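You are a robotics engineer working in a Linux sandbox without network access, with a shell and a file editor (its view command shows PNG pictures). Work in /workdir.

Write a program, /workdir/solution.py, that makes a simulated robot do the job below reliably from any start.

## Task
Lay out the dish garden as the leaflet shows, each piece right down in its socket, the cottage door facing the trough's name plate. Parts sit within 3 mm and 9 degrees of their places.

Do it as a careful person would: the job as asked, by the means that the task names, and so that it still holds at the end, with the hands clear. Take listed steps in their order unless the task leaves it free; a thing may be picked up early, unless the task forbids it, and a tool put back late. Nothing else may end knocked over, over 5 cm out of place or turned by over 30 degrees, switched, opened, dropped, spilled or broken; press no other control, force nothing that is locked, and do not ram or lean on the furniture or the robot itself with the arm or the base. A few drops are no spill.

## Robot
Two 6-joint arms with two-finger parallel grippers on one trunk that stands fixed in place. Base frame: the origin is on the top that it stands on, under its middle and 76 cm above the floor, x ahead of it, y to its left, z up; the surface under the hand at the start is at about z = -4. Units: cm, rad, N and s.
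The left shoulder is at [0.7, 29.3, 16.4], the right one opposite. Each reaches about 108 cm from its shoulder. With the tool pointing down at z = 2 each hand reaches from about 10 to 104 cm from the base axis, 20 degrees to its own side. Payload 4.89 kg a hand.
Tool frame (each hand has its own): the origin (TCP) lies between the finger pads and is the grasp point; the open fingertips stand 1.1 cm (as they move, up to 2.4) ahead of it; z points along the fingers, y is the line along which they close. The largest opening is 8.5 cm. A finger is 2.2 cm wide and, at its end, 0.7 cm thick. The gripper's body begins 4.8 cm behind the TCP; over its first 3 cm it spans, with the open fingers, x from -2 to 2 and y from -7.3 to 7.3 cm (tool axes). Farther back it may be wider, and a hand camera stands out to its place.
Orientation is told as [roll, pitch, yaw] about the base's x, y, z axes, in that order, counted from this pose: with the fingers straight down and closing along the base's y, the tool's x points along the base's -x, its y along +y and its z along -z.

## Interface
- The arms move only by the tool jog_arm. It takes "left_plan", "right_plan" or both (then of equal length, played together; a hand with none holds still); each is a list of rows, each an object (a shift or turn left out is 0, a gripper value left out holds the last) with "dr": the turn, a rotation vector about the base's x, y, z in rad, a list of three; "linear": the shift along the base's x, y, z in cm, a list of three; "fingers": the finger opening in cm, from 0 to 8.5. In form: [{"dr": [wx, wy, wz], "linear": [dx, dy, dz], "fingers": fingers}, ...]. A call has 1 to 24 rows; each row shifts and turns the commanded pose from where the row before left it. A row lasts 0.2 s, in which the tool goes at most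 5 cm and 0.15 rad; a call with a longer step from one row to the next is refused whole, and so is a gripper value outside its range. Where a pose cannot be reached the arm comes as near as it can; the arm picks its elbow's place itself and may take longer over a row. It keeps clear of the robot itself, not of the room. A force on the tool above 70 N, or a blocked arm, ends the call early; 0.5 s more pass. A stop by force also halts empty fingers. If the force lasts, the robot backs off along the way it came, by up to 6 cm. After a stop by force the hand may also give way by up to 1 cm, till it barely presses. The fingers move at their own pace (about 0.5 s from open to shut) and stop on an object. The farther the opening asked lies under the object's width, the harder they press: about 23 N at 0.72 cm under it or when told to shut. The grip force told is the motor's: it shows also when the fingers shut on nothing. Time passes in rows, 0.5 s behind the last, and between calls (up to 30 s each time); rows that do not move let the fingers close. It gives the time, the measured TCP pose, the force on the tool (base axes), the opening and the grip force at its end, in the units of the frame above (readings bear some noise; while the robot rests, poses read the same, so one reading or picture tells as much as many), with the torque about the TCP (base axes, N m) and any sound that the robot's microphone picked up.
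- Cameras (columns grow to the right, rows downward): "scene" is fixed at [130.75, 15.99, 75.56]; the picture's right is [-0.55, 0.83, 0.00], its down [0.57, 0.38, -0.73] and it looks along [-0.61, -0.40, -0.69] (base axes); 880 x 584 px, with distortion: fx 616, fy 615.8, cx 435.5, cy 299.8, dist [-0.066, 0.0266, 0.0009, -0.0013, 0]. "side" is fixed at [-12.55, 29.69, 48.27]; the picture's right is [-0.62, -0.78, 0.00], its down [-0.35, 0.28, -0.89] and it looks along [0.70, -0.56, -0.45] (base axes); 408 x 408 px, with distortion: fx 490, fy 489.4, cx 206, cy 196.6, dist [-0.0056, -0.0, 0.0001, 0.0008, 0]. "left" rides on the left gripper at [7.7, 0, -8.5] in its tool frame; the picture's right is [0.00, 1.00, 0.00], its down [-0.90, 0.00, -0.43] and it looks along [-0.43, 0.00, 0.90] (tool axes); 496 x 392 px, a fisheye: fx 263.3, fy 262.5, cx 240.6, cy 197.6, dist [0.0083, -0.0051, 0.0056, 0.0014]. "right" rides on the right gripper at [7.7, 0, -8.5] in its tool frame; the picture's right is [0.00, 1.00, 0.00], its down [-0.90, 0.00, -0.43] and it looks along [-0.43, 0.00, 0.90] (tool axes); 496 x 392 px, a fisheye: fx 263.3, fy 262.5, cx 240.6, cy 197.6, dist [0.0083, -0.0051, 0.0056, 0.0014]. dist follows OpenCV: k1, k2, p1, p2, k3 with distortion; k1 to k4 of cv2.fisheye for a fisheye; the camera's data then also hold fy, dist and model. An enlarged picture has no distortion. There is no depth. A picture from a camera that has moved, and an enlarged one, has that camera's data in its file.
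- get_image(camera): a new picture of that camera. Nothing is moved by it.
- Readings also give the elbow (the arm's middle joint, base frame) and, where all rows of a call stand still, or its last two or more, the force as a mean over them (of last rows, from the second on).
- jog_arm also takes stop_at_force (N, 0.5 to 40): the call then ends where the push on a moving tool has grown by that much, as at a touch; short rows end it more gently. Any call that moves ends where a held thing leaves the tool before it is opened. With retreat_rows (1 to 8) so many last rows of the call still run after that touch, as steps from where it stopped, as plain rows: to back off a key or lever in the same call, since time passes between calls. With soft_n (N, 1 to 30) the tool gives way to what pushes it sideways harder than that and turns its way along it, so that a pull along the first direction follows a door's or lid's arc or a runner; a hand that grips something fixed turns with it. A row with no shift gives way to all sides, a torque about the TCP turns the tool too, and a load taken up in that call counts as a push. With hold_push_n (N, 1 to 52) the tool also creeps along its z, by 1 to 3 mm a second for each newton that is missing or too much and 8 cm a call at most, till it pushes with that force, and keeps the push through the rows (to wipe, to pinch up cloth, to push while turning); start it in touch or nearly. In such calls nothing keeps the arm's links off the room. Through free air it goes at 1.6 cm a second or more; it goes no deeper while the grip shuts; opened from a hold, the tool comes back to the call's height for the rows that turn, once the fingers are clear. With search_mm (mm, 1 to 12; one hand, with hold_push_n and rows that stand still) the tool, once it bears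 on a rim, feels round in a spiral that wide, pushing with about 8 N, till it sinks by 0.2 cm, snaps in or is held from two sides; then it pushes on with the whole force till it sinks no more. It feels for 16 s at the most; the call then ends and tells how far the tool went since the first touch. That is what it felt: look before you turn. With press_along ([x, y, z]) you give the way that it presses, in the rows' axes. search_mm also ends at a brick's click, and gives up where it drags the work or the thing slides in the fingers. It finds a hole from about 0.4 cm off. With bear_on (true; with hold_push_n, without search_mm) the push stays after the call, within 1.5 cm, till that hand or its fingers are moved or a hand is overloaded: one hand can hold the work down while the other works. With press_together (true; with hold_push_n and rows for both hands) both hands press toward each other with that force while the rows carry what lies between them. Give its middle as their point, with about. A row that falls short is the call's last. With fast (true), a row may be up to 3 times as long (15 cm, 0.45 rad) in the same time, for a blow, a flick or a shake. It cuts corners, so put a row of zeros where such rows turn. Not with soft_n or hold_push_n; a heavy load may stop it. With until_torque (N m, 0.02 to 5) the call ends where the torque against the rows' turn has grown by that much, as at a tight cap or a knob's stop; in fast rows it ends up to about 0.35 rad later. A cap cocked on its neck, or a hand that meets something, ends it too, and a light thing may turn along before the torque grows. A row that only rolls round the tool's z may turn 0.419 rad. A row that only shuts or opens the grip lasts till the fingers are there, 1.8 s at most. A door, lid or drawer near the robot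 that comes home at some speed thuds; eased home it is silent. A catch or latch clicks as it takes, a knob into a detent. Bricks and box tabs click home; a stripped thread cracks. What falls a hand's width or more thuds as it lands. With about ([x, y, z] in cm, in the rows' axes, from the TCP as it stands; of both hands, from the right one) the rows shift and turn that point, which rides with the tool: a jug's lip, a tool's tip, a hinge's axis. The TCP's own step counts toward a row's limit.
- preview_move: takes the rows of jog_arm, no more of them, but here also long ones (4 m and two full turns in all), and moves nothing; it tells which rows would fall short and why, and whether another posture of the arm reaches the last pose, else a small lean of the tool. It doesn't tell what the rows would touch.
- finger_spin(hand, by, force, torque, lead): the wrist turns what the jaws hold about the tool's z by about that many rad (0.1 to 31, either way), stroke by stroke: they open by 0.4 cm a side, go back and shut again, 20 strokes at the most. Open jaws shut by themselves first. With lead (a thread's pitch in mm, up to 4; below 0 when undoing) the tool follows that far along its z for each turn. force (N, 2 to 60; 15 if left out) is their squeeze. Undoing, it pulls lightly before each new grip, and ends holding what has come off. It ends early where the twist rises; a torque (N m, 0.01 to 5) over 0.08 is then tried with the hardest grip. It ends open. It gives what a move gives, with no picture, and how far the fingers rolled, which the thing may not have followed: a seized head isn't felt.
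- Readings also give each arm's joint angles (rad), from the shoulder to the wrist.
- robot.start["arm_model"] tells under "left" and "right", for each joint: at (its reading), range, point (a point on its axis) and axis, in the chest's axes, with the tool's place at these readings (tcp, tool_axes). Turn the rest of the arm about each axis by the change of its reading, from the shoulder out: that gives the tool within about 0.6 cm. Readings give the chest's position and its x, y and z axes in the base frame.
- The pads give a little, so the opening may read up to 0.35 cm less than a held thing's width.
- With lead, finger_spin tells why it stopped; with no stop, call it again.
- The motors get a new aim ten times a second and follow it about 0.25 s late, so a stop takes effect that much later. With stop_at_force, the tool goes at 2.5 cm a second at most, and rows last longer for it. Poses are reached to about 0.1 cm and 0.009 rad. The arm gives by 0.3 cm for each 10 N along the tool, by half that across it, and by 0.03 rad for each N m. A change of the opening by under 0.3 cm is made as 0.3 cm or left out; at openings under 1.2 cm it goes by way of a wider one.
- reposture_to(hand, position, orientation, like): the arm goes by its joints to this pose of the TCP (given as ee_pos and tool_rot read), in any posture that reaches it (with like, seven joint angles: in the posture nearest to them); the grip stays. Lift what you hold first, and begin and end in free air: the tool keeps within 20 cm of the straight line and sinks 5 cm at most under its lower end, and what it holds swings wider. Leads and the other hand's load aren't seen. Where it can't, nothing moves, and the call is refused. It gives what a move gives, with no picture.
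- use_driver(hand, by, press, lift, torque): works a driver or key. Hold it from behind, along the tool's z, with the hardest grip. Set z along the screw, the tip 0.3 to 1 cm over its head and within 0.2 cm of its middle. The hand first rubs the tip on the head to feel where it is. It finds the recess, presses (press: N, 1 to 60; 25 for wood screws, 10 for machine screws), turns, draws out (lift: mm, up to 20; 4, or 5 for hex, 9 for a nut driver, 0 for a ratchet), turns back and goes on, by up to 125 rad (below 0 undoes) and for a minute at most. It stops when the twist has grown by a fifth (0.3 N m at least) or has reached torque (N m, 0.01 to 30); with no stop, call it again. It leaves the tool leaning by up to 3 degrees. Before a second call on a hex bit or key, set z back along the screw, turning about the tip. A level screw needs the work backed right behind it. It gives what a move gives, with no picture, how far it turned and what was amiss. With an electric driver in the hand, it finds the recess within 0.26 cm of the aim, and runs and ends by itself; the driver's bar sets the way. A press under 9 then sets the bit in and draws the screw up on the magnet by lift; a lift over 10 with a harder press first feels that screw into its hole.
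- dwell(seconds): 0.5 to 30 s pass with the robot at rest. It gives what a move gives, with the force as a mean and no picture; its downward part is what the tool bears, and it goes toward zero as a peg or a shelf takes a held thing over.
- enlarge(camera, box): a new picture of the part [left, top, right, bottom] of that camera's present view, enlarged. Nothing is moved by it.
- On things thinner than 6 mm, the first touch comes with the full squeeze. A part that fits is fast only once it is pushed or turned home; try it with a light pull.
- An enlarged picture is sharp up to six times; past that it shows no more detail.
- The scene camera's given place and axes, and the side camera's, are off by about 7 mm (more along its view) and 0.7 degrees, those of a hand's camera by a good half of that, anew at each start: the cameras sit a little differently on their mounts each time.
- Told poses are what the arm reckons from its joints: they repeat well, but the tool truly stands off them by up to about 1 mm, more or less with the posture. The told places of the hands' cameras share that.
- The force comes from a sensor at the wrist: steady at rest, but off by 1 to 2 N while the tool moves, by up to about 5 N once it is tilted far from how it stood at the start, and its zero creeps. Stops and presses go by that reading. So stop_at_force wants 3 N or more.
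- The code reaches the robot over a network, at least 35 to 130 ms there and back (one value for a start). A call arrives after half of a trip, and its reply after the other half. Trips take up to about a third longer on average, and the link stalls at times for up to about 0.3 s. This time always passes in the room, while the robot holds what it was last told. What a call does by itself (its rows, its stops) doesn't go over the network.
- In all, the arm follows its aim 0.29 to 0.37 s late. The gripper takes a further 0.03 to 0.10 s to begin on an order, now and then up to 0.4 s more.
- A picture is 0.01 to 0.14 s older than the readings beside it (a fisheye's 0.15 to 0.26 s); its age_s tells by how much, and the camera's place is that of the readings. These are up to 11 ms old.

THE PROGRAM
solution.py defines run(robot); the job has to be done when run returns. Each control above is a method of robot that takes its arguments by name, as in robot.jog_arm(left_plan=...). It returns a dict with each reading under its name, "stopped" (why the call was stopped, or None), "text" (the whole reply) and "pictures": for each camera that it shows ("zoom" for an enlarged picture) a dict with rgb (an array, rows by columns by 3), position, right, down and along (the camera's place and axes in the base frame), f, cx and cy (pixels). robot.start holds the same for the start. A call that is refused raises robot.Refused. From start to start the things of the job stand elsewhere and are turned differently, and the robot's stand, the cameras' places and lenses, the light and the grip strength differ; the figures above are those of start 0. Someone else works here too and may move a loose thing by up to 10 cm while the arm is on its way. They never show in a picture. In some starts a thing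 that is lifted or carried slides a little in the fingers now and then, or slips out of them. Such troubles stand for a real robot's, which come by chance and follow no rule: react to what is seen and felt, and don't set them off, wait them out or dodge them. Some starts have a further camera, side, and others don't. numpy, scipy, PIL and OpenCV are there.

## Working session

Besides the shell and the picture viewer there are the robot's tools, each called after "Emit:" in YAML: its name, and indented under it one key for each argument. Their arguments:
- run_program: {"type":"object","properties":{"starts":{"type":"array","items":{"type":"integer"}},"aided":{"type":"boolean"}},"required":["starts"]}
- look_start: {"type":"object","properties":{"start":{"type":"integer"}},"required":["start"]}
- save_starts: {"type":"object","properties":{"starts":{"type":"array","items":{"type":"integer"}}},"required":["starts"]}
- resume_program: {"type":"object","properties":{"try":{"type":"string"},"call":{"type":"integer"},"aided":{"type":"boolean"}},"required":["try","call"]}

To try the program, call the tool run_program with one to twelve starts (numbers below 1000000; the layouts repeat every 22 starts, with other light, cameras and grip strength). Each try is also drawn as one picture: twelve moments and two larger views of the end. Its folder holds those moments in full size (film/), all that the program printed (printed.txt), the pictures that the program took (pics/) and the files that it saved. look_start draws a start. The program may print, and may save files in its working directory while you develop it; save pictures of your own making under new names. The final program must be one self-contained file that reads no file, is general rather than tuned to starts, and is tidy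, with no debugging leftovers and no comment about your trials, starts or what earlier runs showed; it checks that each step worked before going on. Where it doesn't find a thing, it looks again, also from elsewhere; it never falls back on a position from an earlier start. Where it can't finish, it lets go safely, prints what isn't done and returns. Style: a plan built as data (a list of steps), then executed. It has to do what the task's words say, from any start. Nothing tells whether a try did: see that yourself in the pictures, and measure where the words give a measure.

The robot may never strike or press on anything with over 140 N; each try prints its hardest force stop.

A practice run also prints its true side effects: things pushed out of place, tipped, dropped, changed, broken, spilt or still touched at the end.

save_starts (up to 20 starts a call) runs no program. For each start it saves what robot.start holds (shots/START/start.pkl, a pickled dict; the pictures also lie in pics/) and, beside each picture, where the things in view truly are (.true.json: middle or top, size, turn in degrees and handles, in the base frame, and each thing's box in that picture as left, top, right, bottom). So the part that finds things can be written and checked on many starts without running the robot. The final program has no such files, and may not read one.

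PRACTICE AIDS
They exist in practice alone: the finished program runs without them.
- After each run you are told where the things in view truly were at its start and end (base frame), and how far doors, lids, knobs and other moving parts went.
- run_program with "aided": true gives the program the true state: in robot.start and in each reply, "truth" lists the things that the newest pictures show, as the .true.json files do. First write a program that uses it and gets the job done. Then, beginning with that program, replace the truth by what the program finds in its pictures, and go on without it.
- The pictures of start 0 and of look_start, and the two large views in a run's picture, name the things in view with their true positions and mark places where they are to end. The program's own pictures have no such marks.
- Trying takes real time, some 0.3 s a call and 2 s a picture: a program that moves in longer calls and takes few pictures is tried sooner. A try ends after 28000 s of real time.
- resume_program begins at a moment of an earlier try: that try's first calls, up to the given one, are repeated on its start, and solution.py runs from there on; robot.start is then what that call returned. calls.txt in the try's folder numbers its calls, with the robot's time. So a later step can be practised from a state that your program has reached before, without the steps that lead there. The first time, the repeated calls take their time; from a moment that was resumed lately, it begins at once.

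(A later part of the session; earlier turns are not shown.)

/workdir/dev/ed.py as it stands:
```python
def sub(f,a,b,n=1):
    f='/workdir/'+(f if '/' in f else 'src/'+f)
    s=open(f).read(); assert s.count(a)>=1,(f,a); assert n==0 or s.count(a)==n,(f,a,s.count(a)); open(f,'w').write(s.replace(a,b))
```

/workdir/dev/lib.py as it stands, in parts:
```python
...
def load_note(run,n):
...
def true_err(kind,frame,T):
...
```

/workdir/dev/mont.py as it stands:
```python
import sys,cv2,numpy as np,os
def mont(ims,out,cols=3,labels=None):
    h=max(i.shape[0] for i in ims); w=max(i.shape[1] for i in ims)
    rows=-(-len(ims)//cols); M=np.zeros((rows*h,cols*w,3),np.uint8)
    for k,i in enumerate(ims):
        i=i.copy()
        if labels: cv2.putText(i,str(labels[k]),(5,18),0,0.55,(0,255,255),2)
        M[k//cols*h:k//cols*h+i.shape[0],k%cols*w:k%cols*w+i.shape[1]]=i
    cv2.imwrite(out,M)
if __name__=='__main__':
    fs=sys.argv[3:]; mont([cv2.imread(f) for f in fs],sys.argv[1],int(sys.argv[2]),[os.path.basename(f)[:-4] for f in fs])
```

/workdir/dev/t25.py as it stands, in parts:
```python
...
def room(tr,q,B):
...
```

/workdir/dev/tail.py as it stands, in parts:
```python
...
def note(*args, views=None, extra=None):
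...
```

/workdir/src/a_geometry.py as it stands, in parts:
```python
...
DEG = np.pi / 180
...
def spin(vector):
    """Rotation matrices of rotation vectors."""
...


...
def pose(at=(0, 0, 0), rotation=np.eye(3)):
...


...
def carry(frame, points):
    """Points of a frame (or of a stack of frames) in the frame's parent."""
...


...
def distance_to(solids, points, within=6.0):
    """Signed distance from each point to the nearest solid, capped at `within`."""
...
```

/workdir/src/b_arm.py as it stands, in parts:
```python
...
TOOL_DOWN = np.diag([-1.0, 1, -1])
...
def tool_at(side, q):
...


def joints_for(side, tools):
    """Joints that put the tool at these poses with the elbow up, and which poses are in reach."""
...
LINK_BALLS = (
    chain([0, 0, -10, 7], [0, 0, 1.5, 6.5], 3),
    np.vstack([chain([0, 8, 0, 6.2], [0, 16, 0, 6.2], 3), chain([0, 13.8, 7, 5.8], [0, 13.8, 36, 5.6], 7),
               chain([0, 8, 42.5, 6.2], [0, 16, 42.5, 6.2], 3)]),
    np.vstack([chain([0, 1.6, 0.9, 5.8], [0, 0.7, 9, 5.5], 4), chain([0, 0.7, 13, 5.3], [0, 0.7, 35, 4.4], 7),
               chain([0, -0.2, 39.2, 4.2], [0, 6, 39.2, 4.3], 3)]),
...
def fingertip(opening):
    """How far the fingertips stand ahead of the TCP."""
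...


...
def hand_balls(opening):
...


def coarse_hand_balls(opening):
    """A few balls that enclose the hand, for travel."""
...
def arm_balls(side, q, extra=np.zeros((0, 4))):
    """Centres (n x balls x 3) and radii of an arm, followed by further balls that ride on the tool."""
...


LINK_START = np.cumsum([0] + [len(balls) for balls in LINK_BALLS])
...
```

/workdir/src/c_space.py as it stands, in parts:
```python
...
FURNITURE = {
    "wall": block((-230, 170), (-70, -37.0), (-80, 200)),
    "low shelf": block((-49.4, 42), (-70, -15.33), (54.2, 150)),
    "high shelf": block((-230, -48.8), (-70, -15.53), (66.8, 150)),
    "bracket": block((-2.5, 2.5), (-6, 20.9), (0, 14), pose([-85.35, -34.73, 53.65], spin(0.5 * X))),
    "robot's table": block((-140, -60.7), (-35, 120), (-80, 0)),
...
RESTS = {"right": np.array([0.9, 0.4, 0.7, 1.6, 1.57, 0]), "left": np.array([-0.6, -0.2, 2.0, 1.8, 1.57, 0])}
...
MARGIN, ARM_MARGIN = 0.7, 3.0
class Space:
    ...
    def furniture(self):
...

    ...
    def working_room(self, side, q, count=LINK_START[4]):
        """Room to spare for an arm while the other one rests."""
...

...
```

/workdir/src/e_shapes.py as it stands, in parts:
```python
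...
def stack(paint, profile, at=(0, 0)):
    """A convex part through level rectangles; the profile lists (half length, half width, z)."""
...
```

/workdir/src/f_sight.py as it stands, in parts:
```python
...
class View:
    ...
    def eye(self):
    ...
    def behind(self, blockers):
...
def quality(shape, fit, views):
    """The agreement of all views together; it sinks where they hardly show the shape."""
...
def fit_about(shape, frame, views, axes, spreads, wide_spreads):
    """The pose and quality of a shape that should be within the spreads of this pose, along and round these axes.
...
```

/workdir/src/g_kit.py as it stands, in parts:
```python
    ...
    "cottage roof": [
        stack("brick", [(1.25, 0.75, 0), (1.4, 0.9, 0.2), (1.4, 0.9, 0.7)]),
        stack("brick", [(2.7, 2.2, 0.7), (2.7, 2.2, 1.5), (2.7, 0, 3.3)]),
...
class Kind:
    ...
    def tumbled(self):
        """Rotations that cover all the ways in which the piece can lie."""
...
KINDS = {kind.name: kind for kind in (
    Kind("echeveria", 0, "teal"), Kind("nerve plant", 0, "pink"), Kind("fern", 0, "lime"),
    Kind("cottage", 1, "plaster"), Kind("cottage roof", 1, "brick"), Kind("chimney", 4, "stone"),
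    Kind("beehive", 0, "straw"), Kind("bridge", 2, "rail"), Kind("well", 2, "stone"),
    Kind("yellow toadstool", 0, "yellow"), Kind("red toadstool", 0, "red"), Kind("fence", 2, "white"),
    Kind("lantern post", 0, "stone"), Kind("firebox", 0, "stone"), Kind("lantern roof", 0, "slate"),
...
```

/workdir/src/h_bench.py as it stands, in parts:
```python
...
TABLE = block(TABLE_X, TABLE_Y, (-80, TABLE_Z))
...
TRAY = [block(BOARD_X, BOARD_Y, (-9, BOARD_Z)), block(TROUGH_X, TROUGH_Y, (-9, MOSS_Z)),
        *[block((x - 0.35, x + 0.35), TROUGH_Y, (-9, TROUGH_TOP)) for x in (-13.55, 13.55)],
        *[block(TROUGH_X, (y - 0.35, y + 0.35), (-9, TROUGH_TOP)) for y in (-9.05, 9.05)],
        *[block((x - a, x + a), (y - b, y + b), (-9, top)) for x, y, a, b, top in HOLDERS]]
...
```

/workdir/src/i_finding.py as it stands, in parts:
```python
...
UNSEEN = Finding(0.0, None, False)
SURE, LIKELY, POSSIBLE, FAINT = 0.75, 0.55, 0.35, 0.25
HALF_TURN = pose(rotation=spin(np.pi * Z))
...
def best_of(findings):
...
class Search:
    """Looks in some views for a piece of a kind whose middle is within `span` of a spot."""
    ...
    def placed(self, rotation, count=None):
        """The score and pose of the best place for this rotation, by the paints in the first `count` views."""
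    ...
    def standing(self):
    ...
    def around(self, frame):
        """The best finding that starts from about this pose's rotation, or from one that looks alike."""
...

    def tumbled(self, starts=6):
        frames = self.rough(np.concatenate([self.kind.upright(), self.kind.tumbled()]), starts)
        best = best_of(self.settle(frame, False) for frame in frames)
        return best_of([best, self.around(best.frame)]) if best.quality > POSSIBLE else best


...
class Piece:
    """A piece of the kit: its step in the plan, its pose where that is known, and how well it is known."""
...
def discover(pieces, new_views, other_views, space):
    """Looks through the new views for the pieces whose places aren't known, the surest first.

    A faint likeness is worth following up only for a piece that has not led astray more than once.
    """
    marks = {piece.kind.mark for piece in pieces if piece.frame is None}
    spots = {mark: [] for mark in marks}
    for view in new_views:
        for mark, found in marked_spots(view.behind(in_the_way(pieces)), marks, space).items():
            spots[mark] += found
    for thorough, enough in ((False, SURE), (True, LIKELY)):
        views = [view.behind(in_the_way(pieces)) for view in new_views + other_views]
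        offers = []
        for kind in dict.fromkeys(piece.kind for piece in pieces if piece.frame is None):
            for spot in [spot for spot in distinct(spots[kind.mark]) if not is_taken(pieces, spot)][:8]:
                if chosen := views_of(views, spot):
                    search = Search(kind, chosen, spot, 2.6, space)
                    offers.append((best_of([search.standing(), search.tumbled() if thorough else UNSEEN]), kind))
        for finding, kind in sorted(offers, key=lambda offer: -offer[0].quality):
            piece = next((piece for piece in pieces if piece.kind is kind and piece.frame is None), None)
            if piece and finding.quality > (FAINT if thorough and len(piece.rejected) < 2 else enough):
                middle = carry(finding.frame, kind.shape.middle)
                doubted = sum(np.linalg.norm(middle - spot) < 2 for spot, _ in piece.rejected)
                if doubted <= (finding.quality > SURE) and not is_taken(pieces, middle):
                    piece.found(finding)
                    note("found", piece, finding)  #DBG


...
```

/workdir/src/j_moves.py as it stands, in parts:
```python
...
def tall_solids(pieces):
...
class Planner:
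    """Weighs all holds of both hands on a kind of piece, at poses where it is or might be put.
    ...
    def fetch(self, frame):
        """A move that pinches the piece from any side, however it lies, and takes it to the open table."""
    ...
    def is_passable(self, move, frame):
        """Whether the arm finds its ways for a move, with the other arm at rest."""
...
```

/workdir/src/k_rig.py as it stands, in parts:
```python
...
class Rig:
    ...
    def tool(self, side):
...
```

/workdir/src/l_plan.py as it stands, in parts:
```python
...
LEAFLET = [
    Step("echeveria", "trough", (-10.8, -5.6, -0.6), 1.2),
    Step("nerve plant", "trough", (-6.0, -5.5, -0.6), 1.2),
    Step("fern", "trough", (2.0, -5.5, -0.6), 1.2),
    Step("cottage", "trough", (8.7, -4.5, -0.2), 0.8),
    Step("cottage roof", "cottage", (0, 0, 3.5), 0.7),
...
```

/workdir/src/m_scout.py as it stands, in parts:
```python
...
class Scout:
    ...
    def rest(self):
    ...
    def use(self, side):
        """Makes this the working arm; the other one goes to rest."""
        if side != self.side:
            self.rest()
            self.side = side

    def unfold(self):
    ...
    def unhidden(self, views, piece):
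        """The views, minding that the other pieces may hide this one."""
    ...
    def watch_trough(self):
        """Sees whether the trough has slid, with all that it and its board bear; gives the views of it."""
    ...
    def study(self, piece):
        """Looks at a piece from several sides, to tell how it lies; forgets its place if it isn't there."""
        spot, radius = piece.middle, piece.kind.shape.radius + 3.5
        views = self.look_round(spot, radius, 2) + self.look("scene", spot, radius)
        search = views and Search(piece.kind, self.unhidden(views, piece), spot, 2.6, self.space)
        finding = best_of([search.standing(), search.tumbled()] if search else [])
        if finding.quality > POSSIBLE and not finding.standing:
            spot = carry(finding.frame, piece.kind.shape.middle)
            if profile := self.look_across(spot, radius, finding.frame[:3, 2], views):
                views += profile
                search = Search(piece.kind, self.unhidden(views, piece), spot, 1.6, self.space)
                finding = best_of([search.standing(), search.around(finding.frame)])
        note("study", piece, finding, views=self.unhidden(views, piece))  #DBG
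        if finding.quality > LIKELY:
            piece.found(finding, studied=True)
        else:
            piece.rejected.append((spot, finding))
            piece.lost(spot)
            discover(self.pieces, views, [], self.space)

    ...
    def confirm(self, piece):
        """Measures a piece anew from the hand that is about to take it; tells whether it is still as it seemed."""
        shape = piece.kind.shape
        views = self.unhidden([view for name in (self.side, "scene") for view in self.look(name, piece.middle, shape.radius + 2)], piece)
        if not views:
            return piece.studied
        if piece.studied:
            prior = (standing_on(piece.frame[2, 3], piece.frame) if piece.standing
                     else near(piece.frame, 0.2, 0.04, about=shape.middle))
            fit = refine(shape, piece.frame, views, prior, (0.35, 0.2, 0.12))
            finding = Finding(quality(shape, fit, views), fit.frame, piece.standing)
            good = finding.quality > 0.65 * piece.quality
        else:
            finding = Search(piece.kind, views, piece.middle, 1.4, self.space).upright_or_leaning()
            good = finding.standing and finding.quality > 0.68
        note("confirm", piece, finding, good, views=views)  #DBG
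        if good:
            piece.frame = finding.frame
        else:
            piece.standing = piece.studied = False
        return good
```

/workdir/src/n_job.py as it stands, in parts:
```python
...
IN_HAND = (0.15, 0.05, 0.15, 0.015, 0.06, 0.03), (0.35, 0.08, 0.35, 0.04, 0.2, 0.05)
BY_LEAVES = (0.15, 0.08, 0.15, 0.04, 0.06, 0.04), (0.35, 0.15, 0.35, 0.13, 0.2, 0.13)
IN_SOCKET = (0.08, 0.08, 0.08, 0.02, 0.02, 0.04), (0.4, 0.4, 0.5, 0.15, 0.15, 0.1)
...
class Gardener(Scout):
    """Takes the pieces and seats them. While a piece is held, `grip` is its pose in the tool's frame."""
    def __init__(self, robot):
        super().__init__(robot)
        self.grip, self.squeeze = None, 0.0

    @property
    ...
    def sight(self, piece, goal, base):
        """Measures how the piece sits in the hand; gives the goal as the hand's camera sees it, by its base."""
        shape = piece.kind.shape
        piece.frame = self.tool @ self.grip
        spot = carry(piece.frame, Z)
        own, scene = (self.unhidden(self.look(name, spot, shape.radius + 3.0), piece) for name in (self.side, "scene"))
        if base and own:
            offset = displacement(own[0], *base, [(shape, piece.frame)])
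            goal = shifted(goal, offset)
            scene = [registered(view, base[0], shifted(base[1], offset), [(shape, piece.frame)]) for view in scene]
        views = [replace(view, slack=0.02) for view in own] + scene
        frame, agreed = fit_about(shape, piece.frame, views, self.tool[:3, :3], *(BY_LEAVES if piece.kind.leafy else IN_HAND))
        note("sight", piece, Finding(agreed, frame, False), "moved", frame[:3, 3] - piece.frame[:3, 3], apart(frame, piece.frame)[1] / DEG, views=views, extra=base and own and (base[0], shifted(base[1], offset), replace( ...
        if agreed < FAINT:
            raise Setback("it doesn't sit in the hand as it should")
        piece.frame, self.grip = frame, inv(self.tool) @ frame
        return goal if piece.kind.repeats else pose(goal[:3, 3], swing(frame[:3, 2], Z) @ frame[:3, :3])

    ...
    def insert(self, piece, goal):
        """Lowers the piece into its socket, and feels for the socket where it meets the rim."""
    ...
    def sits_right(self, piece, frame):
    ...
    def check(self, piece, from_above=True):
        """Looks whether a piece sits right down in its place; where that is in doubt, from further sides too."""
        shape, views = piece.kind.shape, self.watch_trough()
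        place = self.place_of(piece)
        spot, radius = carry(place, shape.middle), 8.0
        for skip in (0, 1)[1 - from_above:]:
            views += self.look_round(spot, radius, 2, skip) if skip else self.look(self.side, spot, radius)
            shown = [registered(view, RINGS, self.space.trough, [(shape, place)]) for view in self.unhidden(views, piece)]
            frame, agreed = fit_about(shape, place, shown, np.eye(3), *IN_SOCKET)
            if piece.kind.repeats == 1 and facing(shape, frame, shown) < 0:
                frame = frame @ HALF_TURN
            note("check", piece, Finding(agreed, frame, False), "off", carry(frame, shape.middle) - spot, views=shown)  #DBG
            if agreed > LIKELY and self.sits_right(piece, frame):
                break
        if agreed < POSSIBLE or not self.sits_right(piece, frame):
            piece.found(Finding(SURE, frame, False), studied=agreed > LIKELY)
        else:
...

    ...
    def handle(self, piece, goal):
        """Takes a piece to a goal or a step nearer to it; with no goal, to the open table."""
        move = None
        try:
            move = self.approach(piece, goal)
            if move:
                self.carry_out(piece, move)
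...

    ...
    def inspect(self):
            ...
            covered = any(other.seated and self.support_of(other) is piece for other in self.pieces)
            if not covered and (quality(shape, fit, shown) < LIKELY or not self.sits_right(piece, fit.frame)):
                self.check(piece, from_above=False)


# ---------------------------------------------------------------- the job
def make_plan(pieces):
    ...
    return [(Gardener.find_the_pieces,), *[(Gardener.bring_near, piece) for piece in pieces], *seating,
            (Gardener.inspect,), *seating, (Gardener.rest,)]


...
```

```bash
cd /workdir; python - <<'E'
import sys; sys.path.insert(0,'dev')
from ed import sub
sub('g_kit.py','stack("brick", [(1.25, 0.75, 0)','stack("timber", [(1.25, 0.75, 0)')
E
cat > dev/t56.py <<'E'
exec(open('/workdir/dev/lib.py').read())
import re
def nominal(T):
    G={}; out=[]
    for s in LEAFLET: g=np.array(s.foot)+G.get(s.on,0); G[s.piece]=g; out.append(T@pose(g))
    return out
what=sys.argv[1]
for run in sorted(sum((glob.glob('/workdir/runs/'+t+'_*') for t in sys.argv[2].split(',')),[])):
  run=os.path.basename(run)
  for line in open(f'/workdir/runs/{run}/out.txt'):
    m=re.match(r' *(\d+) t\d+ c\d+ '+what+r' (.*?) q (\S+)',line)
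    if not m or float(m[3])>float(sys.argv[3]): continue
    n=int(m[1]); d=load_note(run,n); kind=KINDS[m[2]]; shape=kind.shape; T=d['trough']; N=nominal(T); t0=time.time()
    idx=min([i for i,s in enumerate(LEAFLET) if s.piece==kind.name],key=lambda i:np.linalg.norm((N[i]-d['frame'])[:2,3]))
    place=N[idx]
    others=[(KINDS[k].shape,N[i] if seated else f) for i,(k,f,seated) in enumerate(d['pieces']) if f is not None and i!=idx]
    views=[v.behind(others) for v in d['vs']]; TT=d['truth'].get('things',[])
    if what=='check': fr,q=fit_about(shape,place,views,np.eye(3),*IN_SOCKET)
    else:
        side=views[0].camera.name; S=d['state']; tool=pose(S[side+'_ee_pos'],Rotation.from_euler('xyz',S[side+'_tool_rot']).as_matrix()@TOOL_DOWN)
        fr,q=fit_about(shape,d['frame'],views,tool[:3,:3],*(BY_LEAVES if kind.leafy else IN_HAND))
    r=Search(kind,views,carry(fr,shape.middle),1.6,d['space']).tumbled(18)
    print(run,n,kind.name,m[3],f'{q:.2f}',true_err(kind,fr,TT),f'RIVAL {r.quality:.2f}',true_err(kind,r.frame,TT),flush=True)
E
python dev/t56.py sight 018,020 0.58 > /tmp/a.txt & python dev/t56.py check 018,020 0.71 > /tmp/b.txt; wait; sed 's/np.float64//g; s/array//g' /tmp/a.txt /tmp/b.txt
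```

```text
018_start0 44 fern 0.58 0.58 (([-0.02, -0.17, -0.16]), (5.2), 3) RIVAL 0.49 (([-0.25, -1.05, -0.81]), (29.7), 3)
018_start21 26 echeveria 0.56 0.58 (([-0.2 ,  0.18, -0.04]), (1.6), 1) RIVAL 0.52 (([-0.66,  0.44, -1.12]), (4.3), 1)
018_start21 175 lantern roof 0.51 0.47 (([ 0.14, -0.14, -0.02]), (0.4), 0) RIVAL 0.57 (([ 0.3 ,  0.28, -0.72]), (77.1), 0)
018_start5 111 red toadstool 0.56 0.58 (([0.06, 0.08, 0.02]), (0.0), 0) RIVAL 0.63 (([ 0.09, -1.56, -0.44]), (11.3), 0)
018_start8 61 cottage roof 0.47 0.52 (([0.06, 0.12, 0.01]), (7.0), 8) RIVAL 0.34 (([-0.18,  0.82, -0.78]), (9.7), 8)
018_start8 98 bridge 0.57 0.56 (([ 0.14,  0.01, -0.03]), (0.5), 0) RIVAL 0.50 (([ 0.14,  0.01, -0.05]), (0.7), 0)
018_start8 142 fence 0.56 0.56 (([ 0.09, -0.01,  0.06]), (0.6), 0) RIVAL 0.54 (([ 1.52, -0.22,  2.3 ]), (105.6), 0)
018_start8 172 lantern roof 0.58 0.52 (([ 0.07, -0.  , -0.03]), (0.3), 0) RIVAL 0.53 (([-0.4 , -0.27, -0.77]), (62.4), 0)
020_start46 88 well 0.58 0.56 (([ 0.04, -0.05,  0.01]), (0.0), 0) RIVAL 0.50 (([ 0.1 ,  0.03, -0.05]), (0.9), 0)
020_start46 100 yellow toadstool 0.58 0.56 (([ 0.05, -0.04,  0.01]), (1.4), 0) RIVAL 0.53 (([ 0.07, -0.12, -0.05]), (2.5), 0)
020_start46 107 red toadstool 0.58 0.59 (([-0.01, -0.03,  0.06]), (0.8), 0) RIVAL 0.54 (([-0.  , -0.06,  0.08]), (2.3), 0)
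020_start48 38 nerve plant 0.41 0.42 (([0.85, 0.77, 1.27]), (4.4), 82) RIVAL 0.85 (([-0.22,  0.1 ,  0.04]), (83.9), 82)
020_start48 42 nerve plant 0.47 0.45 (([0.98, 0.86, 1.07]), (1.4), 73) RIVAL 0.82 (([-0.26,  0.16, -0.03]), (74.2), 73)
020_start48 95 bridge 0.58 0.58 (([-0.1 ,  0.03,  0.03]), (0.5), 1) RIVAL 0.51 (([-0.14,  0.03,  0.06]), (0.5), 1)
020_start48 132 fence 0.57 0.56 (([-0.09,  0.04,  0.05]), (0.3), 0) RIVAL 0.45 (([-1.57,  0.07,  0.22]), (44.4), 0)
020_start53 97 red toadstool 0.57 0.58 (([-0.  , -0.02,  0.05]), (0.8), 0) RIVAL 0.55 (([ 0.  , -0.01,  0.03]), (0.6), 0)
020_start54 35 nerve plant 0.39 0.42 (([0.92, 0.55, 0.87]), (6.4), 85) RIVAL 0.80 (([-0.03, -0.07, -0.4 ]), (87.5), 85)
020_start54 39 nerve plant 0.50 0.47 (([0.99, 0.6 , 0.58]), (4.0), 65) RIVAL 0.78 (([-0.45, -0.31, -0.58]), (68.7), 65)
020_start54 43 nerve plant 0.54 0.76 (([0.72, 0.33, 0.37]), (46.4), 53) RIVAL 0.76 (([-0.89, -0.88, -0.67]), (53.9), 53)
020_start54 89 bridge 0.56 0.55 (([-0.1 , -0.11,  0.1 ]), (0.3), 0) RIVAL 0.47 (([-0.11, -0.11,  0.11]), (0.7), 0)
020_start54 131 fence 0.51 0.51 (([-0.1 , -0.12,  0.04]), (0.5), 1) RIVAL 0.46 (([-1.5 , -0.12, -0.35]), (157.5), 1)
020_start54 152 lantern roof 0.40 0.39 (([ 0.01, -0.07, -0.04]), (2.4), 0) RIVAL 0.66 (([ 0.16,  0.11, -1.31]), (86.2), 0)
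020_start57 124 fence 0.48 0.47 (([-0.02, -0.18, -0.03]), (0.4), 0) RIVAL 0.33 (([0.66, 0.28, 0.67]), (133.3), 0)
020_start57 131 lantern post 0.55 0.52 (([ 0.01, -0.1 , -0.04]), (0.7), 1) RIVAL 0.61 (([1.76, 0.67, 2.02]), (5.5), 1)
020_start59 117 fence 0.58 0.59 (([0.02, 0.08, 0.03]), (0.8), 1) RIVAL 0.49 (([-1.74,  0.05, -0.19]), (19.1), 1)
020_start60 135 fence 0.51 0.50 (([-0.02,  0.02,  0.  ]), (0.6), 1) RIVAL 0.00 None
020_start60 142 lantern post 0.49 0.46 (([ 0.09,  0.12, -0.08]), (0.2), 0) RIVAL 0.53 (([1.57, 1.23, 1.5 ]), (52.1), 0)
020_start62 79 bridge 0.57 0.58 (([-0.  , -0.04,  0.08]), (0.3), 0) RIVAL 0.50 (([-0.01, -0.03,  0.09]), (0.3), 0)
020_start62 114 fence 0.56 0.55 (([-0.  ,  0.02,  0.13]), (0.3), 0) RIVAL 0.64 (([ 1.48, -0.2 ,  1.92]), (6.8), 0)
020_start62 132 lantern post 0.53 0.51 (([-0.  , -0.09,  0.02]), (0.6), 1) RIVAL 0.71 (([1.64, 0.66, 1.58]), (1.3), 1)
020_start63 61 chimney 0.55 0.51 (([-0.06,  0.24, -0.21]), (0.8), 1) RIVAL 0.44 (([ 0.36,  1.25, -2.13]), (68.0), 1)
020_start64 119 fence 0.58 0.58 (([ 0.  ,  0.14, -0.01]), (0.4), 0) RIVAL 0.38 (([ 0.6 ,  0.16, -0.09]), (25.1), 0)
020_start64 140 lantern roof 0.57 0.54 (([ 0.06,  0.12, -0.05]), (1.0), 0) RIVAL 0.62 (([-0.16,  0.46, -1.74]), (137.1), 0)
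018_start0 46 fern 0.68 0.73 (([ 0.05, -0.06,  0.06]), (2.5), 0) RIVAL 0.65 (([0.1 , 0.03, 0.59]), (1.9), 0)
018_start8 46 fern 0.69 0.68 (([0.07, 0.13, 0.03]), (0.1), 0) RIVAL 0.57 (([0.52, 0.56, 1.1 ]), (9.8), 0)
018_start8 100 bridge 0.67 0.65 (([0.04, 0.11, 0.05]), (0.1), 0) RIVAL 0.61 (([0.05, 0.12, 0.12]), (1.0), 0)
020_start48 52 nerve plant 0.69 0.70 (([-0.17, -0.07, -0.05]), (0.1), 0) RIVAL 0.66 (([-0.2 , -0.1 ,  0.29]), (2.7), 0)
020_start54 46 nerve plant 0.52 0.53 (([0.68, 0.4 , 0.82]), (8.0), 73) RIVAL 0.72 (([-0.04,  0.09, -0.08]), (72.3), 73)
020_start54 47 nerve plant 0.40 0.45 (([0.74, 0.38, 0.8 ]), (6.5), 73) RIVAL 0.63 (([-0.08,  0.04, -0.19]), (73.7), 73)
020_start54 157 nerve plant 0.49 0.46 (([ 0.81,  0.57, -0.28]), (4.9), 73) RIVAL 0.53 (([-0.11,  0.16, -0.09]), (71.4), 73)
020_start54 179 nerve plant 0.56 0.55 (([1.24, 0.26, 0.92]), (8.2), 74) RIVAL 0.77 (([-0.09,  0.1 , -0.18]), (74.6), 74)
020_start54 180 nerve plant 0.43 0.39 (([ 1.14,  0.31, -0.19]), (0.3), 74) RIVAL 0.63 (([-0.07,  0.09, -0.15]), (73.8), 74)
020_start57 45 nerve plant 0.70 0.66 (([-0.05,  0.1 , -0.06]), (0.1), 0) RIVAL 0.65 (([0.39, 0.43, 1.06]), (7.1), 0)
020_start57 52 fern 0.66 0.62 (([-0.1 , -0.02,  0.03]), (0.1), 0) RIVAL 0.53 (([0.15, 0.29, 1.39]), (4.2), 0)
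020_start62 81 bridge 0.71 0.69 (([-0.02,  0.05,  0.04]), (0.4), 0) RIVAL 0.65 (([0.05, 0.06, 0.09]), (0.4), 0)
020_start63 42 fern 0.66 0.67 (([-0.05, -0.08,  0.02]), (0.3), 0) RIVAL 0.26 (([0.14, 0.57, 1.18]), (4.3), 0)
```

```bash
cd /workdir; python - <<'E'
import sys; sys.path.insert(0,'dev')
from ed import sub
sub('i_finding.py','SURE, LIKELY, POSSIBLE, FAINT = 0.75, 0.55, 0.35, 0.25','SURE, CLEAR, LIKELY, POSSIBLE, FAINT = 0.75, 0.65, 0.55, 0.35, 0.25')
sub('i_finding.py','def tumbled(self, starts=6):','def tumbled(self, starts=18):')
sub('i_finding.py','search.tumbled() if thorough else UNSEEN','search.tumbled(6) if thorough else UNSEEN')
sub('m_scout.py','''        search = views and Search(piece.kind, self.unhidden(views, piece), spot, 2.6, self.space)
        finding = best_of([search.standing(), search.tumbled()] if search else [])
''','''        search = views and Search(piece.kind, self.unhidden(views, piece), spot, 2.6, self.space)
        finding = best_of([search.standing(), search.tumbled(), search.around(piece.frame)] if search else [])
''')
sub('m_scout.py','''                search = Search(piece.kind, self.unhidden(views, piece), spot, 1.6, self.space)
                finding = best_of([search.standing(), search.around(finding.frame)])
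''','''                search = Search(piece.kind, self.unhidden(views, piece), spot, 1.6, self.space)
                finding = best_of([search.standing(), search.tumbled(6), search.around(finding.frame)])
''')
sub('m_scout.py','good = finding.quality > 0.65 * piece.quality','good = finding.quality > max(0.7 * piece.quality, POSSIBLE)')
sub('n_job.py','''        if agreed < FAINT:
''','''        if agreed < (0.5 if piece.kind.leafy else FAINT):
''')
sub('n_job.py','''            if agreed > LIKELY and self.sits_right(piece, frame):
                break
        if agreed < POSSIBLE''','''            if agreed > CLEAR and self.sits_right(piece, frame):
                break
        if agreed < CLEAR and (rival := Search(piece.kind, shown, spot, 1.6, self.space).tumbled()).quality > agreed + 0.03:
            agreed, frame, _ = rival
            note("rival", piece, rival)  #DBG
        if agreed < POSSIBLE''')
sub('n_job.py','''        self.grip, self.squeeze = None, 0.0
''','''        self.grip, self.squeeze, self.inspected = None, 0.0, False
''')
sub('n_job.py','''        move = None
        try:
''','''        move, self.inspected = None, False
        try:
''')
sub('n_job.py','''        self.rest()
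        views = self.watch_trough()
        for sight''','''        if self.inspected:
            return
        self.rest()
        views = self.watch_trough()
        for sight''')
sub('n_job.py','''                self.check(piece, from_above=False)
''','''                self.check(piece, from_above=False)
        self.inspected = True
''')
sub('n_job.py','(quality(shape, fit, shown) < LIKELY or','(quality(shape, fit, shown) < 0.6 or')
sub('n_job.py','''            (Gardener.inspect,), *seating, (Gardener.rest,)]''','''            *[(Gardener.inspect,), *seating] * 2, (Gardener.rest,)]''')
E
grep -nE "firebox|SETBACK" runs/020_start50/out.txt | cut -c1-200 | head -24; cat dev/t36.py
```

```text
16: 16 t48 c27 found firebox q 0.55 foot [-36.42 -13.08  -2.8 ] tilt 0.0 yaw 14 S | TRUE err [-65.77   1.63   1.2 ] tilt 0 yaw 4.0 foot -4.0
24: 24 t157 c61 study firebox q 0.00 
25: 25 t157 c61 found firebox q 0.54 foot [-58.91 -30.96  -4.  ] tilt 0.0 yaw 1 S | TRUE err [-88.26 -16.26   0.  ] tilt 0 yaw 4.0 foot -4.0
26: 26 t176 c67 study firebox q 0.25 foot [-58.63 -29.22  -2.89] tilt 44.5 yaw -45  | TRUE err [-87.15 -14.66   0.76] tilt 0 yaw 4.0 foot -4.0
28: 28 t198 c80 found firebox q 0.57 foot [-15.04  -2.81   0.66] tilt 134.1 yaw -150  | TRUE err [-43.63  12.31   2.62] tilt 0 yaw 4.0 foot -4.0
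29: 29 t208 c86 study firebox q 0.00 
30: 30 t220 c92 found firebox q 0.66 foot [ 29.87 -15.08  -3.97] tilt 0.0 yaw 0 S | TRUE err [ 0.51 -0.37  0.03] tilt 0 yaw 4.0 foot -4.0
31: 31 t235 c98 study firebox q 0.89 foot [ 29.49 -14.83  -3.97] tilt 0.0 yaw 1 S | TRUE err [ 0.13 -0.12  0.03] tilt 0 yaw 4.0 foot -4.0
32: 32 t235 c98 SETBACK firebox no hand can take it where it lies 
33: 33 t270 c106 study firebox q 0.79 foot [ 29.49 -14.82  -3.98] tilt 0.0 yaw 7 S | TRUE err [ 0.14 -0.11  0.02] tilt 0 yaw 4.0 foot -4.0
34: 34 t270 c106 SETBACK firebox no hand can take it where it lies 
35: 35 t291 c113 study firebox q 0.77 foot [ 29.48 -14.81  -3.98] tilt 0.0 yaw 6 S | TRUE err [ 0.13 -0.1   0.02] tilt 0 yaw 4.0 foot -4.0
36: 36 t291 c113 SETBACK firebox no hand can take it where it lies 
145:144 t1021 c471 study firebox q 0.68 foot [ 29.61 -14.8   -3.99] tilt 0.0 yaw 1 S | TRUE err [ 0.09 -0.12  0.01] tilt 0 yaw 4.0 foot -4.0
146:145 t1021 c471 SETBACK firebox no hand can take it where it lies 
147:146 t1040 c478 study firebox q 0.69 foot [ 29.62 -14.8   -3.99] tilt 0.0 yaw 7 S | TRUE err [ 0.1  -0.12  0.01] tilt 0 yaw 4.0 foot -4.0
148:147 t1040 c478 SETBACK firebox no hand can take it where it lies 
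149:148 t1063 c485 study firebox q 0.70 foot [ 29.63 -14.84  -3.99] tilt 0.0 yaw 8 S | TRUE err [ 0.11 -0.16  0.02] tilt 0 yaw 4.0 foot -4.0
150:149 t1063 c485 SETBACK firebox no hand can take it where it lies 
151:150 t1083 c492 study firebox q 0.72 foot [ 29.61 -14.83  -3.99] tilt 0.0 yaw 7 S | TRUE err [ 0.09 -0.15  0.01] tilt 0 yaw 4.0 foot -4.0
152:151 t1083 c492 SETBACK firebox no hand can take it where it lies 
153:152 t1103 c499 study firebox q 0.74 foot [ 29.63 -14.82  -3.99] tilt 0.0 yaw -4 S | TRUE err [ 0.11 -0.14  0.01] tilt 0 yaw 4.0 foot -4.0
154:153 t1103 c499 SETBACK firebox no hand can take it where it lies 
155:154 t1125 c506 study firebox q 0.77 foot [ 29.65 -14.8   -3.98] tilt 0.0 yaw 12 S | TRUE err [ 0.14 -0.12  0.02] tilt 0 yaw 4.0 foot -4.0
exec(open('/workdir/dev/lib.py').read())
def goals():
    G={}; out=[]
    for s in PLAN: g=np.array(s.foot)+G.get(s.on,0); G[s.piece]=g; out.append(g)
    return out
rng=np.random.default_rng(0)
def skin(k):
    E=k.body.corners[k.body.ends]; return (E[:,None,0]+np.linspace(0,1,9)[:,None]*(E[:,None,1]-E[:,None,0])).reshape(-1,3)
def true_pieces(i):
    T=truth(i); T=T if len([t for t in T if 'leaflet' not in t['name']])==16 else T+truth(i+22); T=[t for t in T if 'leaflet' not in t['name']]; out=[]; used=[]
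    tr=pose(O+[*stand(i),0]); G=placed([TABLE]+TRAY,tr)
    for s in PLAN:
        name=s.piece
        t=next(t for t in T if (kname(t)==name or kname(t)=='toadstool' and 'toad' in name and 'toad' in t['name']) and not any(t is u for u in used)); used.append(t)
        k=KINDS[name]; R=spin((t['yaw']+180)*DEG*Z); f=pose(t['centre']-R@[0,0,t['size'][2]/2],R)
        if t['tilt']>3:
            c=[]
            for h in rng.permutation(np.arange(0,360,15))*DEG:
                for s_ in ([0] if not k.repeats else np.arange(0,360,15)*DEG):
                    R=spin(h*Z)@spin(t['tilt']*DEG*Y)@spin(s_*Z)
                    if k.repeats and t['tilt']<60 and abs((yaw_of(pose(rotation=R))/DEG-t['yaw'])%180-90)<80: continue
                    f=pose(t['centre']-R@[0,0,t['size'][2]/2],R); d=distance_to(G,carry(f,skin(k))).min(); c.append((round(abs(d)/.15),len(c),f))
            f=min(c,key=lambda e:e[:2])[2]
        out.append(Piece(k,s,f,t['tilt']<=3))
    return out
def tall(sp,P,but=None): sp.tall=[s for o in P if o is not but for s in placed(o.kind.bulk,o.frame) if top_of(s)>CLUTTER_TOP]
def describe(sp,side,path):
    if not path: return 'NOROUTE'
    q=np.vstack([np.linspace(a,b,20) for a,b in zip(path,path[1:])]); p=tool_at(side,q)[:,:3,3]-sp.room[:3,3]
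    return f"n{len(path)} len {np.linalg.norm(np.diff(p,axis=0),axis=1).sum():.0f}/{np.linalg.norm(p[0]-p[-1]):.0f} top {p[:,2].max():.0f}"
def run_layout(i,verbose=False):
    tr=pose(O+[*stand(i),0]); sp=space_at(tr); P=true_pieces(i); t00=time.time()
    sp.postures={k:v.copy() for k,v in RESTS.items()}; cur='right'; stats=[]
    for p,at in zip(P,goals()):
        for hop in range(4):
            tall(sp,P); t0=time.time(); pl=Planner(sp,p.kind,[o for o in P if o is not p],[]); m=pl.best(p.frame,tr@pose(at)); tp=time.time()-t0
            if not m.side: print(i,'   NONE',p.kind.name,p.middle-tr[:3,3],round(tilt_of(p.frame)/DEG),f'{tp:.0f}s',flush=True); break
            goal=m.put@inv(m.take)@p.frame; staged=m.purpose!='seat'; side=m.side
            bad=''
            if side!=cur:
                if not sp.route(cur,RESTS[cur]): bad+=' NOREST'
                sp.postures[cur]=RESTS[cur].copy(); cur=side
            sp.riding[side]=coarse_hand_balls(m.pinch.span); a=describe(sp,side,sp.route(side,m.postures[0])); sp.postures[side]=m.postures[0]
            tall(sp,P,p); sp.loaded=side; sp.riding[side]=np.vstack([coarse_hand_balls(m.pinch.width),[*carry(inv(m.take),p.middle),p.kind.shape.radius-.6]])
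            b=describe(sp,side,sp.route(side,m.postures[2])); sp.loaded=None; sp.riding[side]=coarse_hand_balls(m.pinch.span); sp.postures[side]=m.postures[2]
            room=sp.link_room(side,m.postures).min(); stats.append(b)
            if verbose or m.purpose=='fetch' or bad or 'NO' in a+b or room<0 or m.cost>5.5 or time.time()-t0>6 or int(b.split('len ')[1].split('/')[0])>75:
                print(f"{i} {p.kind.name:13.13s} {(p.middle-tr[:3,3])[:2].round(0)} t{tilt_of(p.frame)/DEG:.0f} {side[0]} w{m.pinch.width:.1f} c{m.cost:.1f} {angle_between(m.take[:3,2],-Z)/DEG:.0f}/{angle_between(m.put[:3,2],-Z)/DEG:.0f} {'%s %.0f'%(m.purpose,tilt_of(goal)/DEG) if staged else ''} room {room:.1f} {'NOAPPROACH' if 'NO' in a else ''} carry {b}{bad} {tp:.0f}+{time.time()-t0-tp:.0f}s",flush=True)
            p.frame=goal
            if not staged: break
        p.frame=tr@pose(at)
    print(i,f'cpu {time.time()-t00:.0f} detours',sum(not s.startswith('n2') for s in stats),flush=True)
if __name__=='__main__':
    for i in map(int,sys.argv[1:]): run_layout(i)
```

```bash
cd /workdir; cat > dev/t57.py <<'E'
exec(open('/workdir/dev/lib.py').read())
d=load_note('020_start50',31); sp=d['space']; sp.postures={k:v.copy() for k,v in RESTS.items()}
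P=[Piece(KINDS[k],None,f) for k,f,s in d['pieces'] if f is not None and k!='firebox']
sp.tall=tall_solids(P); fr=d['frame']; k=KINDS['firebox']
print(fr[:3,3],sp.room[:3,3])
# all tool poses that put the pad tip at the piece
rows=[]
for tilt in np.arange(0,76,2.5):
  for head in np.arange(0,360,5):
    for flip in (0,180):
     for rollx in (0,):
      for bite in (0.3,):
        R=spin(head*DEG*Z)@spin(tilt*DEG*Y)@spin(flip*DEG*Z)@TOOL_DOWN
        tip=fr[:3,3]+[0,0,1.1]
        rows.append((tilt,head,flip,pose(tip-R[:,2]*(fingertip(2.3)-bite),R)))
T=np.array([r[3] for r in rows]); q,ok=joints_for('right',T); print(ok.sum())
idx=np.flatnonzero(ok); c,r=arm_balls('right',q[idx],coarse_hand_balls(3.3))
out={}
for n,s in FURNITURE.items():
    g=distance_to(placed([s],sp.room),c[:,LINK_START[1]:LINK_START[4]],20)-r[LINK_START[1]:LINK_START[4]]; out[n]=(g.min(1),g.argmin(1)+LINK_START[1])
hb=np.vstack([hand_balls(3.3),LINK_BALLS[4]])
hg=(distance_to(sp.furniture(),carry(T[idx],hb[:,:3]),9)-hb[:,3]).min(1); gg=(distance_to(placed([TABLE]+TRAY,sp.room),carry(T[idx],hb[:,:3]),9)-hb[:,3]).min(1)
worst=np.min([v[0] for v in out.values()],axis=0)
for j in np.argsort(-np.minimum(worst,np.minimum(hg,gg)+.5))[:25]:
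    print(rows[idx[j]][:3],q[idx[j]],f'hand {hg[j]:.2f} ground {gg[j]:.2f}',{n:(round(v[0][j],2),int(v[1][j])) for n,v in out.items() if v[0][j]<1.5})
E
python dev/t57.py | sed 's/np.float64//g;s/np.int64//g'; grep -n "firebox" runs/016_start6/out.txt | cut -c1-180 | head
```

```text
[109.43 -34.22  -3.97] [ 79.94 -19.39   0.  ]
508
((45.0), (145), 0) [ 0.06  1.59  0.13  2.39  2.02 -2.63] hand 2.98 ground 0.23 {'leaflet': ((0.18), 27), 'leaflet stand': ((1.24), 27)}
((45.0), (145), 180) [0.06 1.59 0.13 2.39 2.02 0.51] hand 2.98 ground 0.08 {'leaflet': ((0.18), 27), 'leaflet stand': ((1.24), 27)}
((47.5), (145), 180) [0.06 1.58 0.19 2.47 2.05 0.49] hand 3.01 ground -0.46 {'leaflet': ((-0.01), 27), 'leaflet stand': ((1.41), 22)}
((47.5), (145), 0) [ 0.06  1.58  0.19  2.47  2.05 -2.65] hand 3.01 ground 0.21 {'leaflet': ((-0.01), 27), 'leaflet stand': ((1.41), 22)}
((50.0), (145), 0) [ 0.07  1.58  0.22  2.55  2.07 -2.66] hand 3.03 ground 0.18 {'leaflet': ((-0.22), 27), 'leaflet stand': ((1.43), 22)}
((50.0), (145), 180) [0.07 1.58 0.22 2.55 2.07 0.48] hand 3.03 ground -0.68 {'leaflet': ((-0.22), 27), 'leaflet stand': ((1.43), 22)}
((52.5), (145), 0) [ 0.07  1.59  0.23  2.61  2.1  -2.68] hand 3.05 ground 0.16 {'leaflet': ((-0.46), 27), 'leaflet stand': ((1.36), 21)}
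((52.5), (145), 180) [0.07 1.59 0.23 2.61 2.1  0.46] hand 3.05 ground -0.95 {'leaflet': ((-0.46), 27), 'leaflet stand': ((1.36), 21)}
((40.0), (150), 180) [0.03 1.53 0.21 2.36 1.92 0.44] hand 3.07 ground 0.29 {'leaflet': ((-0.66), 27), 'leaflet stand': ((-0.01), 27)}
((40.0), (150), 0) [ 0.03  1.53  0.21  2.36  1.92 -2.7 ] hand 3.07 ground 0.29 {'leaflet': ((-0.66), 27), 'leaflet stand': ((-0.01), 27)}
((55.0), (145), 0) [ 0.08  1.61  0.22  2.66  2.12 -2.7 ] hand 3.08 ground 0.14 {'leaflet': ((-0.73), 27), 'leaflet stand': ((1.21), 20)}
((42.5), (150), 180) [0.04 1.51 0.28 2.45 1.94 0.43] hand 3.09 ground 0.26 {'leaflet': ((-0.84), 27), 'leaflet stand': ((-0.18), 27)}
((42.5), (150), 0) [ 0.04  1.51  0.28  2.45  1.94 -2.71] hand 3.09 ground 0.26 {'leaflet': ((-0.84), 27), 'leaflet stand': ((-0.18), 27)}
((57.5), (145), 0) [ 0.08  1.63  0.2   2.71  2.14 -2.72] hand 3.11 ground -0.23 {'leaflet': ((-1.03), 27), 'leaflet stand': ((0.91), 19)}
((45.0), (150), 0) [ 0.04  1.5   0.32  2.53  1.96 -2.72] hand 3.11 ground 0.23 {'leaflet': ((-1.05), 27), 'leaflet stand': ((-0.03), 27)}
((45.0), (150), 180) [0.04 1.5  0.32 2.53 1.96 0.42] hand 3.11 ground 0.23 {'leaflet': ((-1.05), 27), 'leaflet stand': ((-0.03), 27)}
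((55.0), (145), 180) [0.08 1.61 0.22 2.66 2.12 0.44] hand 3.08 ground -1.56 {'leaflet': ((-0.73), 27), 'leaflet stand': ((1.21), 20)}
((47.5), (150), 0) [ 0.05  1.5   0.36  2.6   1.98 -2.73] hand 3.14 ground 0.21 {'leaflet': ((-1.28), 27), 'leaflet stand': ((0.33), 27)}
((47.5), (150), 180) [0.05 1.5  0.36 2.6  1.98 0.41] hand 3.14 ground 0.13 {'leaflet': ((-1.28), 27), 'leaflet stand': ((0.33), 27)}
((60.0), (145), 0) [ 0.09  1.67  0.15  2.75  2.16 -2.74] hand 3.14 ground -0.76 {'leaflet': ((-1.35), 27), 'leaflet stand': ((0.71), 19)}
((35.0), (155), 0) [ 0.01  1.54  0.15  2.25  1.82 -2.77] hand 3.17 ground 0.35 {'leaflet': ((-1.39), 27), 'leaflet stand': ((0.39), 27)}
((35.0), (155), 180) [0.01 1.54 0.15 2.25 1.82 0.37] hand 3.17 ground 0.35 {'leaflet': ((-1.39), 27), 'leaflet stand': ((0.39), 27)}
((50.0), (150), 180) [0.05 1.51 0.38 2.67 2.   0.39] hand 3.16 ground -0.34 {'leaflet': ((-1.54), 27), 'leaflet stand': ((0.7), 27)}
((50.0), (150), 0) [ 0.05  1.51  0.38  2.67  2.   -2.75] hand 3.16 ground 0.18 {'leaflet': ((-1.54), 27), 'leaflet stand': ((0.7), 27)}
((37.5), (155), 0) [ 0.01  1.49  0.27  2.37  1.84 -2.78] hand 3.19 ground 0.32 {'leaflet': ((-1.59), 27), 'leaflet stand': ((-0.41), 27)}
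```

```bash
cd /workdir; cat > dev/t58.py <<'E'
exec(open('/workdir/dev/lib.py').read())
d=load_note('020_start50',int(sys.argv[1])); sp=d['space']; sp.postures={k:v.copy() for k,v in RESTS.items()}
P=[Piece(KINDS[k],None,f) for k,f,s in d['pieces'] if f is not None and k!='firebox']
sp.tall=tall_solids(P); fr=d['frame']; k=KINDS['firebox']
pl=Planner(sp,k,P,[]); t0=time.time()
_a=Planner._arm_costs
def spy(self,side,joints,wanted):
    live=np.flatnonzero(wanted&np.isfinite(joints[0,:,0]))
    if len(live) and side=='right' and tool_at(side,joints[0,live[0]])[0,0,3]>100:
        lo,hi=(self.space.working_room(side,j[live])+MARGIN for j in joints); b=np.argsort(-lo)[:3]
        print(side,len(live),'low',lo[b],'high',hi[b],joints[0,live[b[0]]])
    return _a(self,side,joints,wanted)
Planner._arm_costs=spy
m=pl.fetch(fr); print(m.side,m.cost,time.time()-t0)
if m.side: print(pl.is_passable(m,fr),m.postures)
E
python dev/t58.py 31;python dev/t58.py 144
```

```text
right 88 low [-0.63 -0.63 -0.64] high [2.52 2.52 3.32] [ 0.03  1.57  0.11  2.3   1.92 -2.7 ]
right 79 low [-1.7  -1.7  -1.75] high [2.47 2.47 2.42] [ 0.01  1.5   0.26  2.41  1.85 -2.79]
right 82 low [-1.94 -2.2  -2.4 ] high [3.84 3.97 3.6 ] [ 0.06  1.61  0.14  2.5   2.07 -2.67]
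right 429 low [-0.32 -0.32 -0.63] high [2.61 2.61 2.52] [ 0.03  1.55  0.13  2.26  1.9  -2.69]
right 415 low [-0.87 -0.87 -1.02] high [3.12 3.12 2.82] [0.02 1.51 0.23 2.33 1.87 0.41]
right 385 low [-1.23 -1.23 -1.23] high [2.36 2.36 2.94] [ 0.01  1.51  0.19  2.27  1.82 -2.77]
right 374 low [-1.56 -1.56 -1.75] high [2.35 2.35 2.42] [ 0.    1.49  0.23  2.25  1.78 -2.81]
right 399 low [-0.15 -0.95 -1.38] high [3.75 3.68 4.11] [ 0.06  1.59  0.14  2.39  2.02 -2.63]
right 419 low [-0.23 -0.23 -0.34] high [3.63 3.63 3.43] [0.04 1.55 0.2  2.39 1.97 0.48]
None inf 4.5233917236328125
right 85 low [-1.26 -1.26 -1.29] high [2.65 2.65 3.4 ] [ 0.03  1.56  0.13  2.31  1.92 -2.7 ]
right 80 low [-1.71 -1.71 -1.76] high [2.47 2.47 2.42] [ 0.01  1.5   0.27  2.41  1.85 -2.79]
right 79 low [-2.83 -2.83 -2.89] high [1.34 1.34 1.28] [-0.    1.45  0.36  2.49  1.79 -2.87]
right 421 low [-0.53 -0.53 -1.26] high [2.75 2.75 2.65] [0.03 1.54 0.15 2.27 1.9  0.45]
right 410 low [-0.7  -0.7  -0.87] high [2.98 2.98 2.31] [0.02 1.5  0.22 2.27 1.85 0.42]
right 379 low [-1.24 -1.24 -1.24] high [2.47 2.47 2.94] [0.01 1.51 0.2  2.28 1.82 0.37]
right 372 low [-1.56 -1.56 -1.74] high [2.44 2.44 1.78] [0.   1.48 0.24 2.25 1.78 0.34]
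right 385 low [-2.05 -2.05 -2.07] high [1.68 1.68 2.1 ] [-0.01  1.5   0.2   2.24  1.75  0.29]
right 411 low [-1.64 -1.64 -2.04] high [2.9  2.9  3.07] [0.04 1.58 0.1  2.29 1.95 0.49]
None inf 4.65561580657959
```

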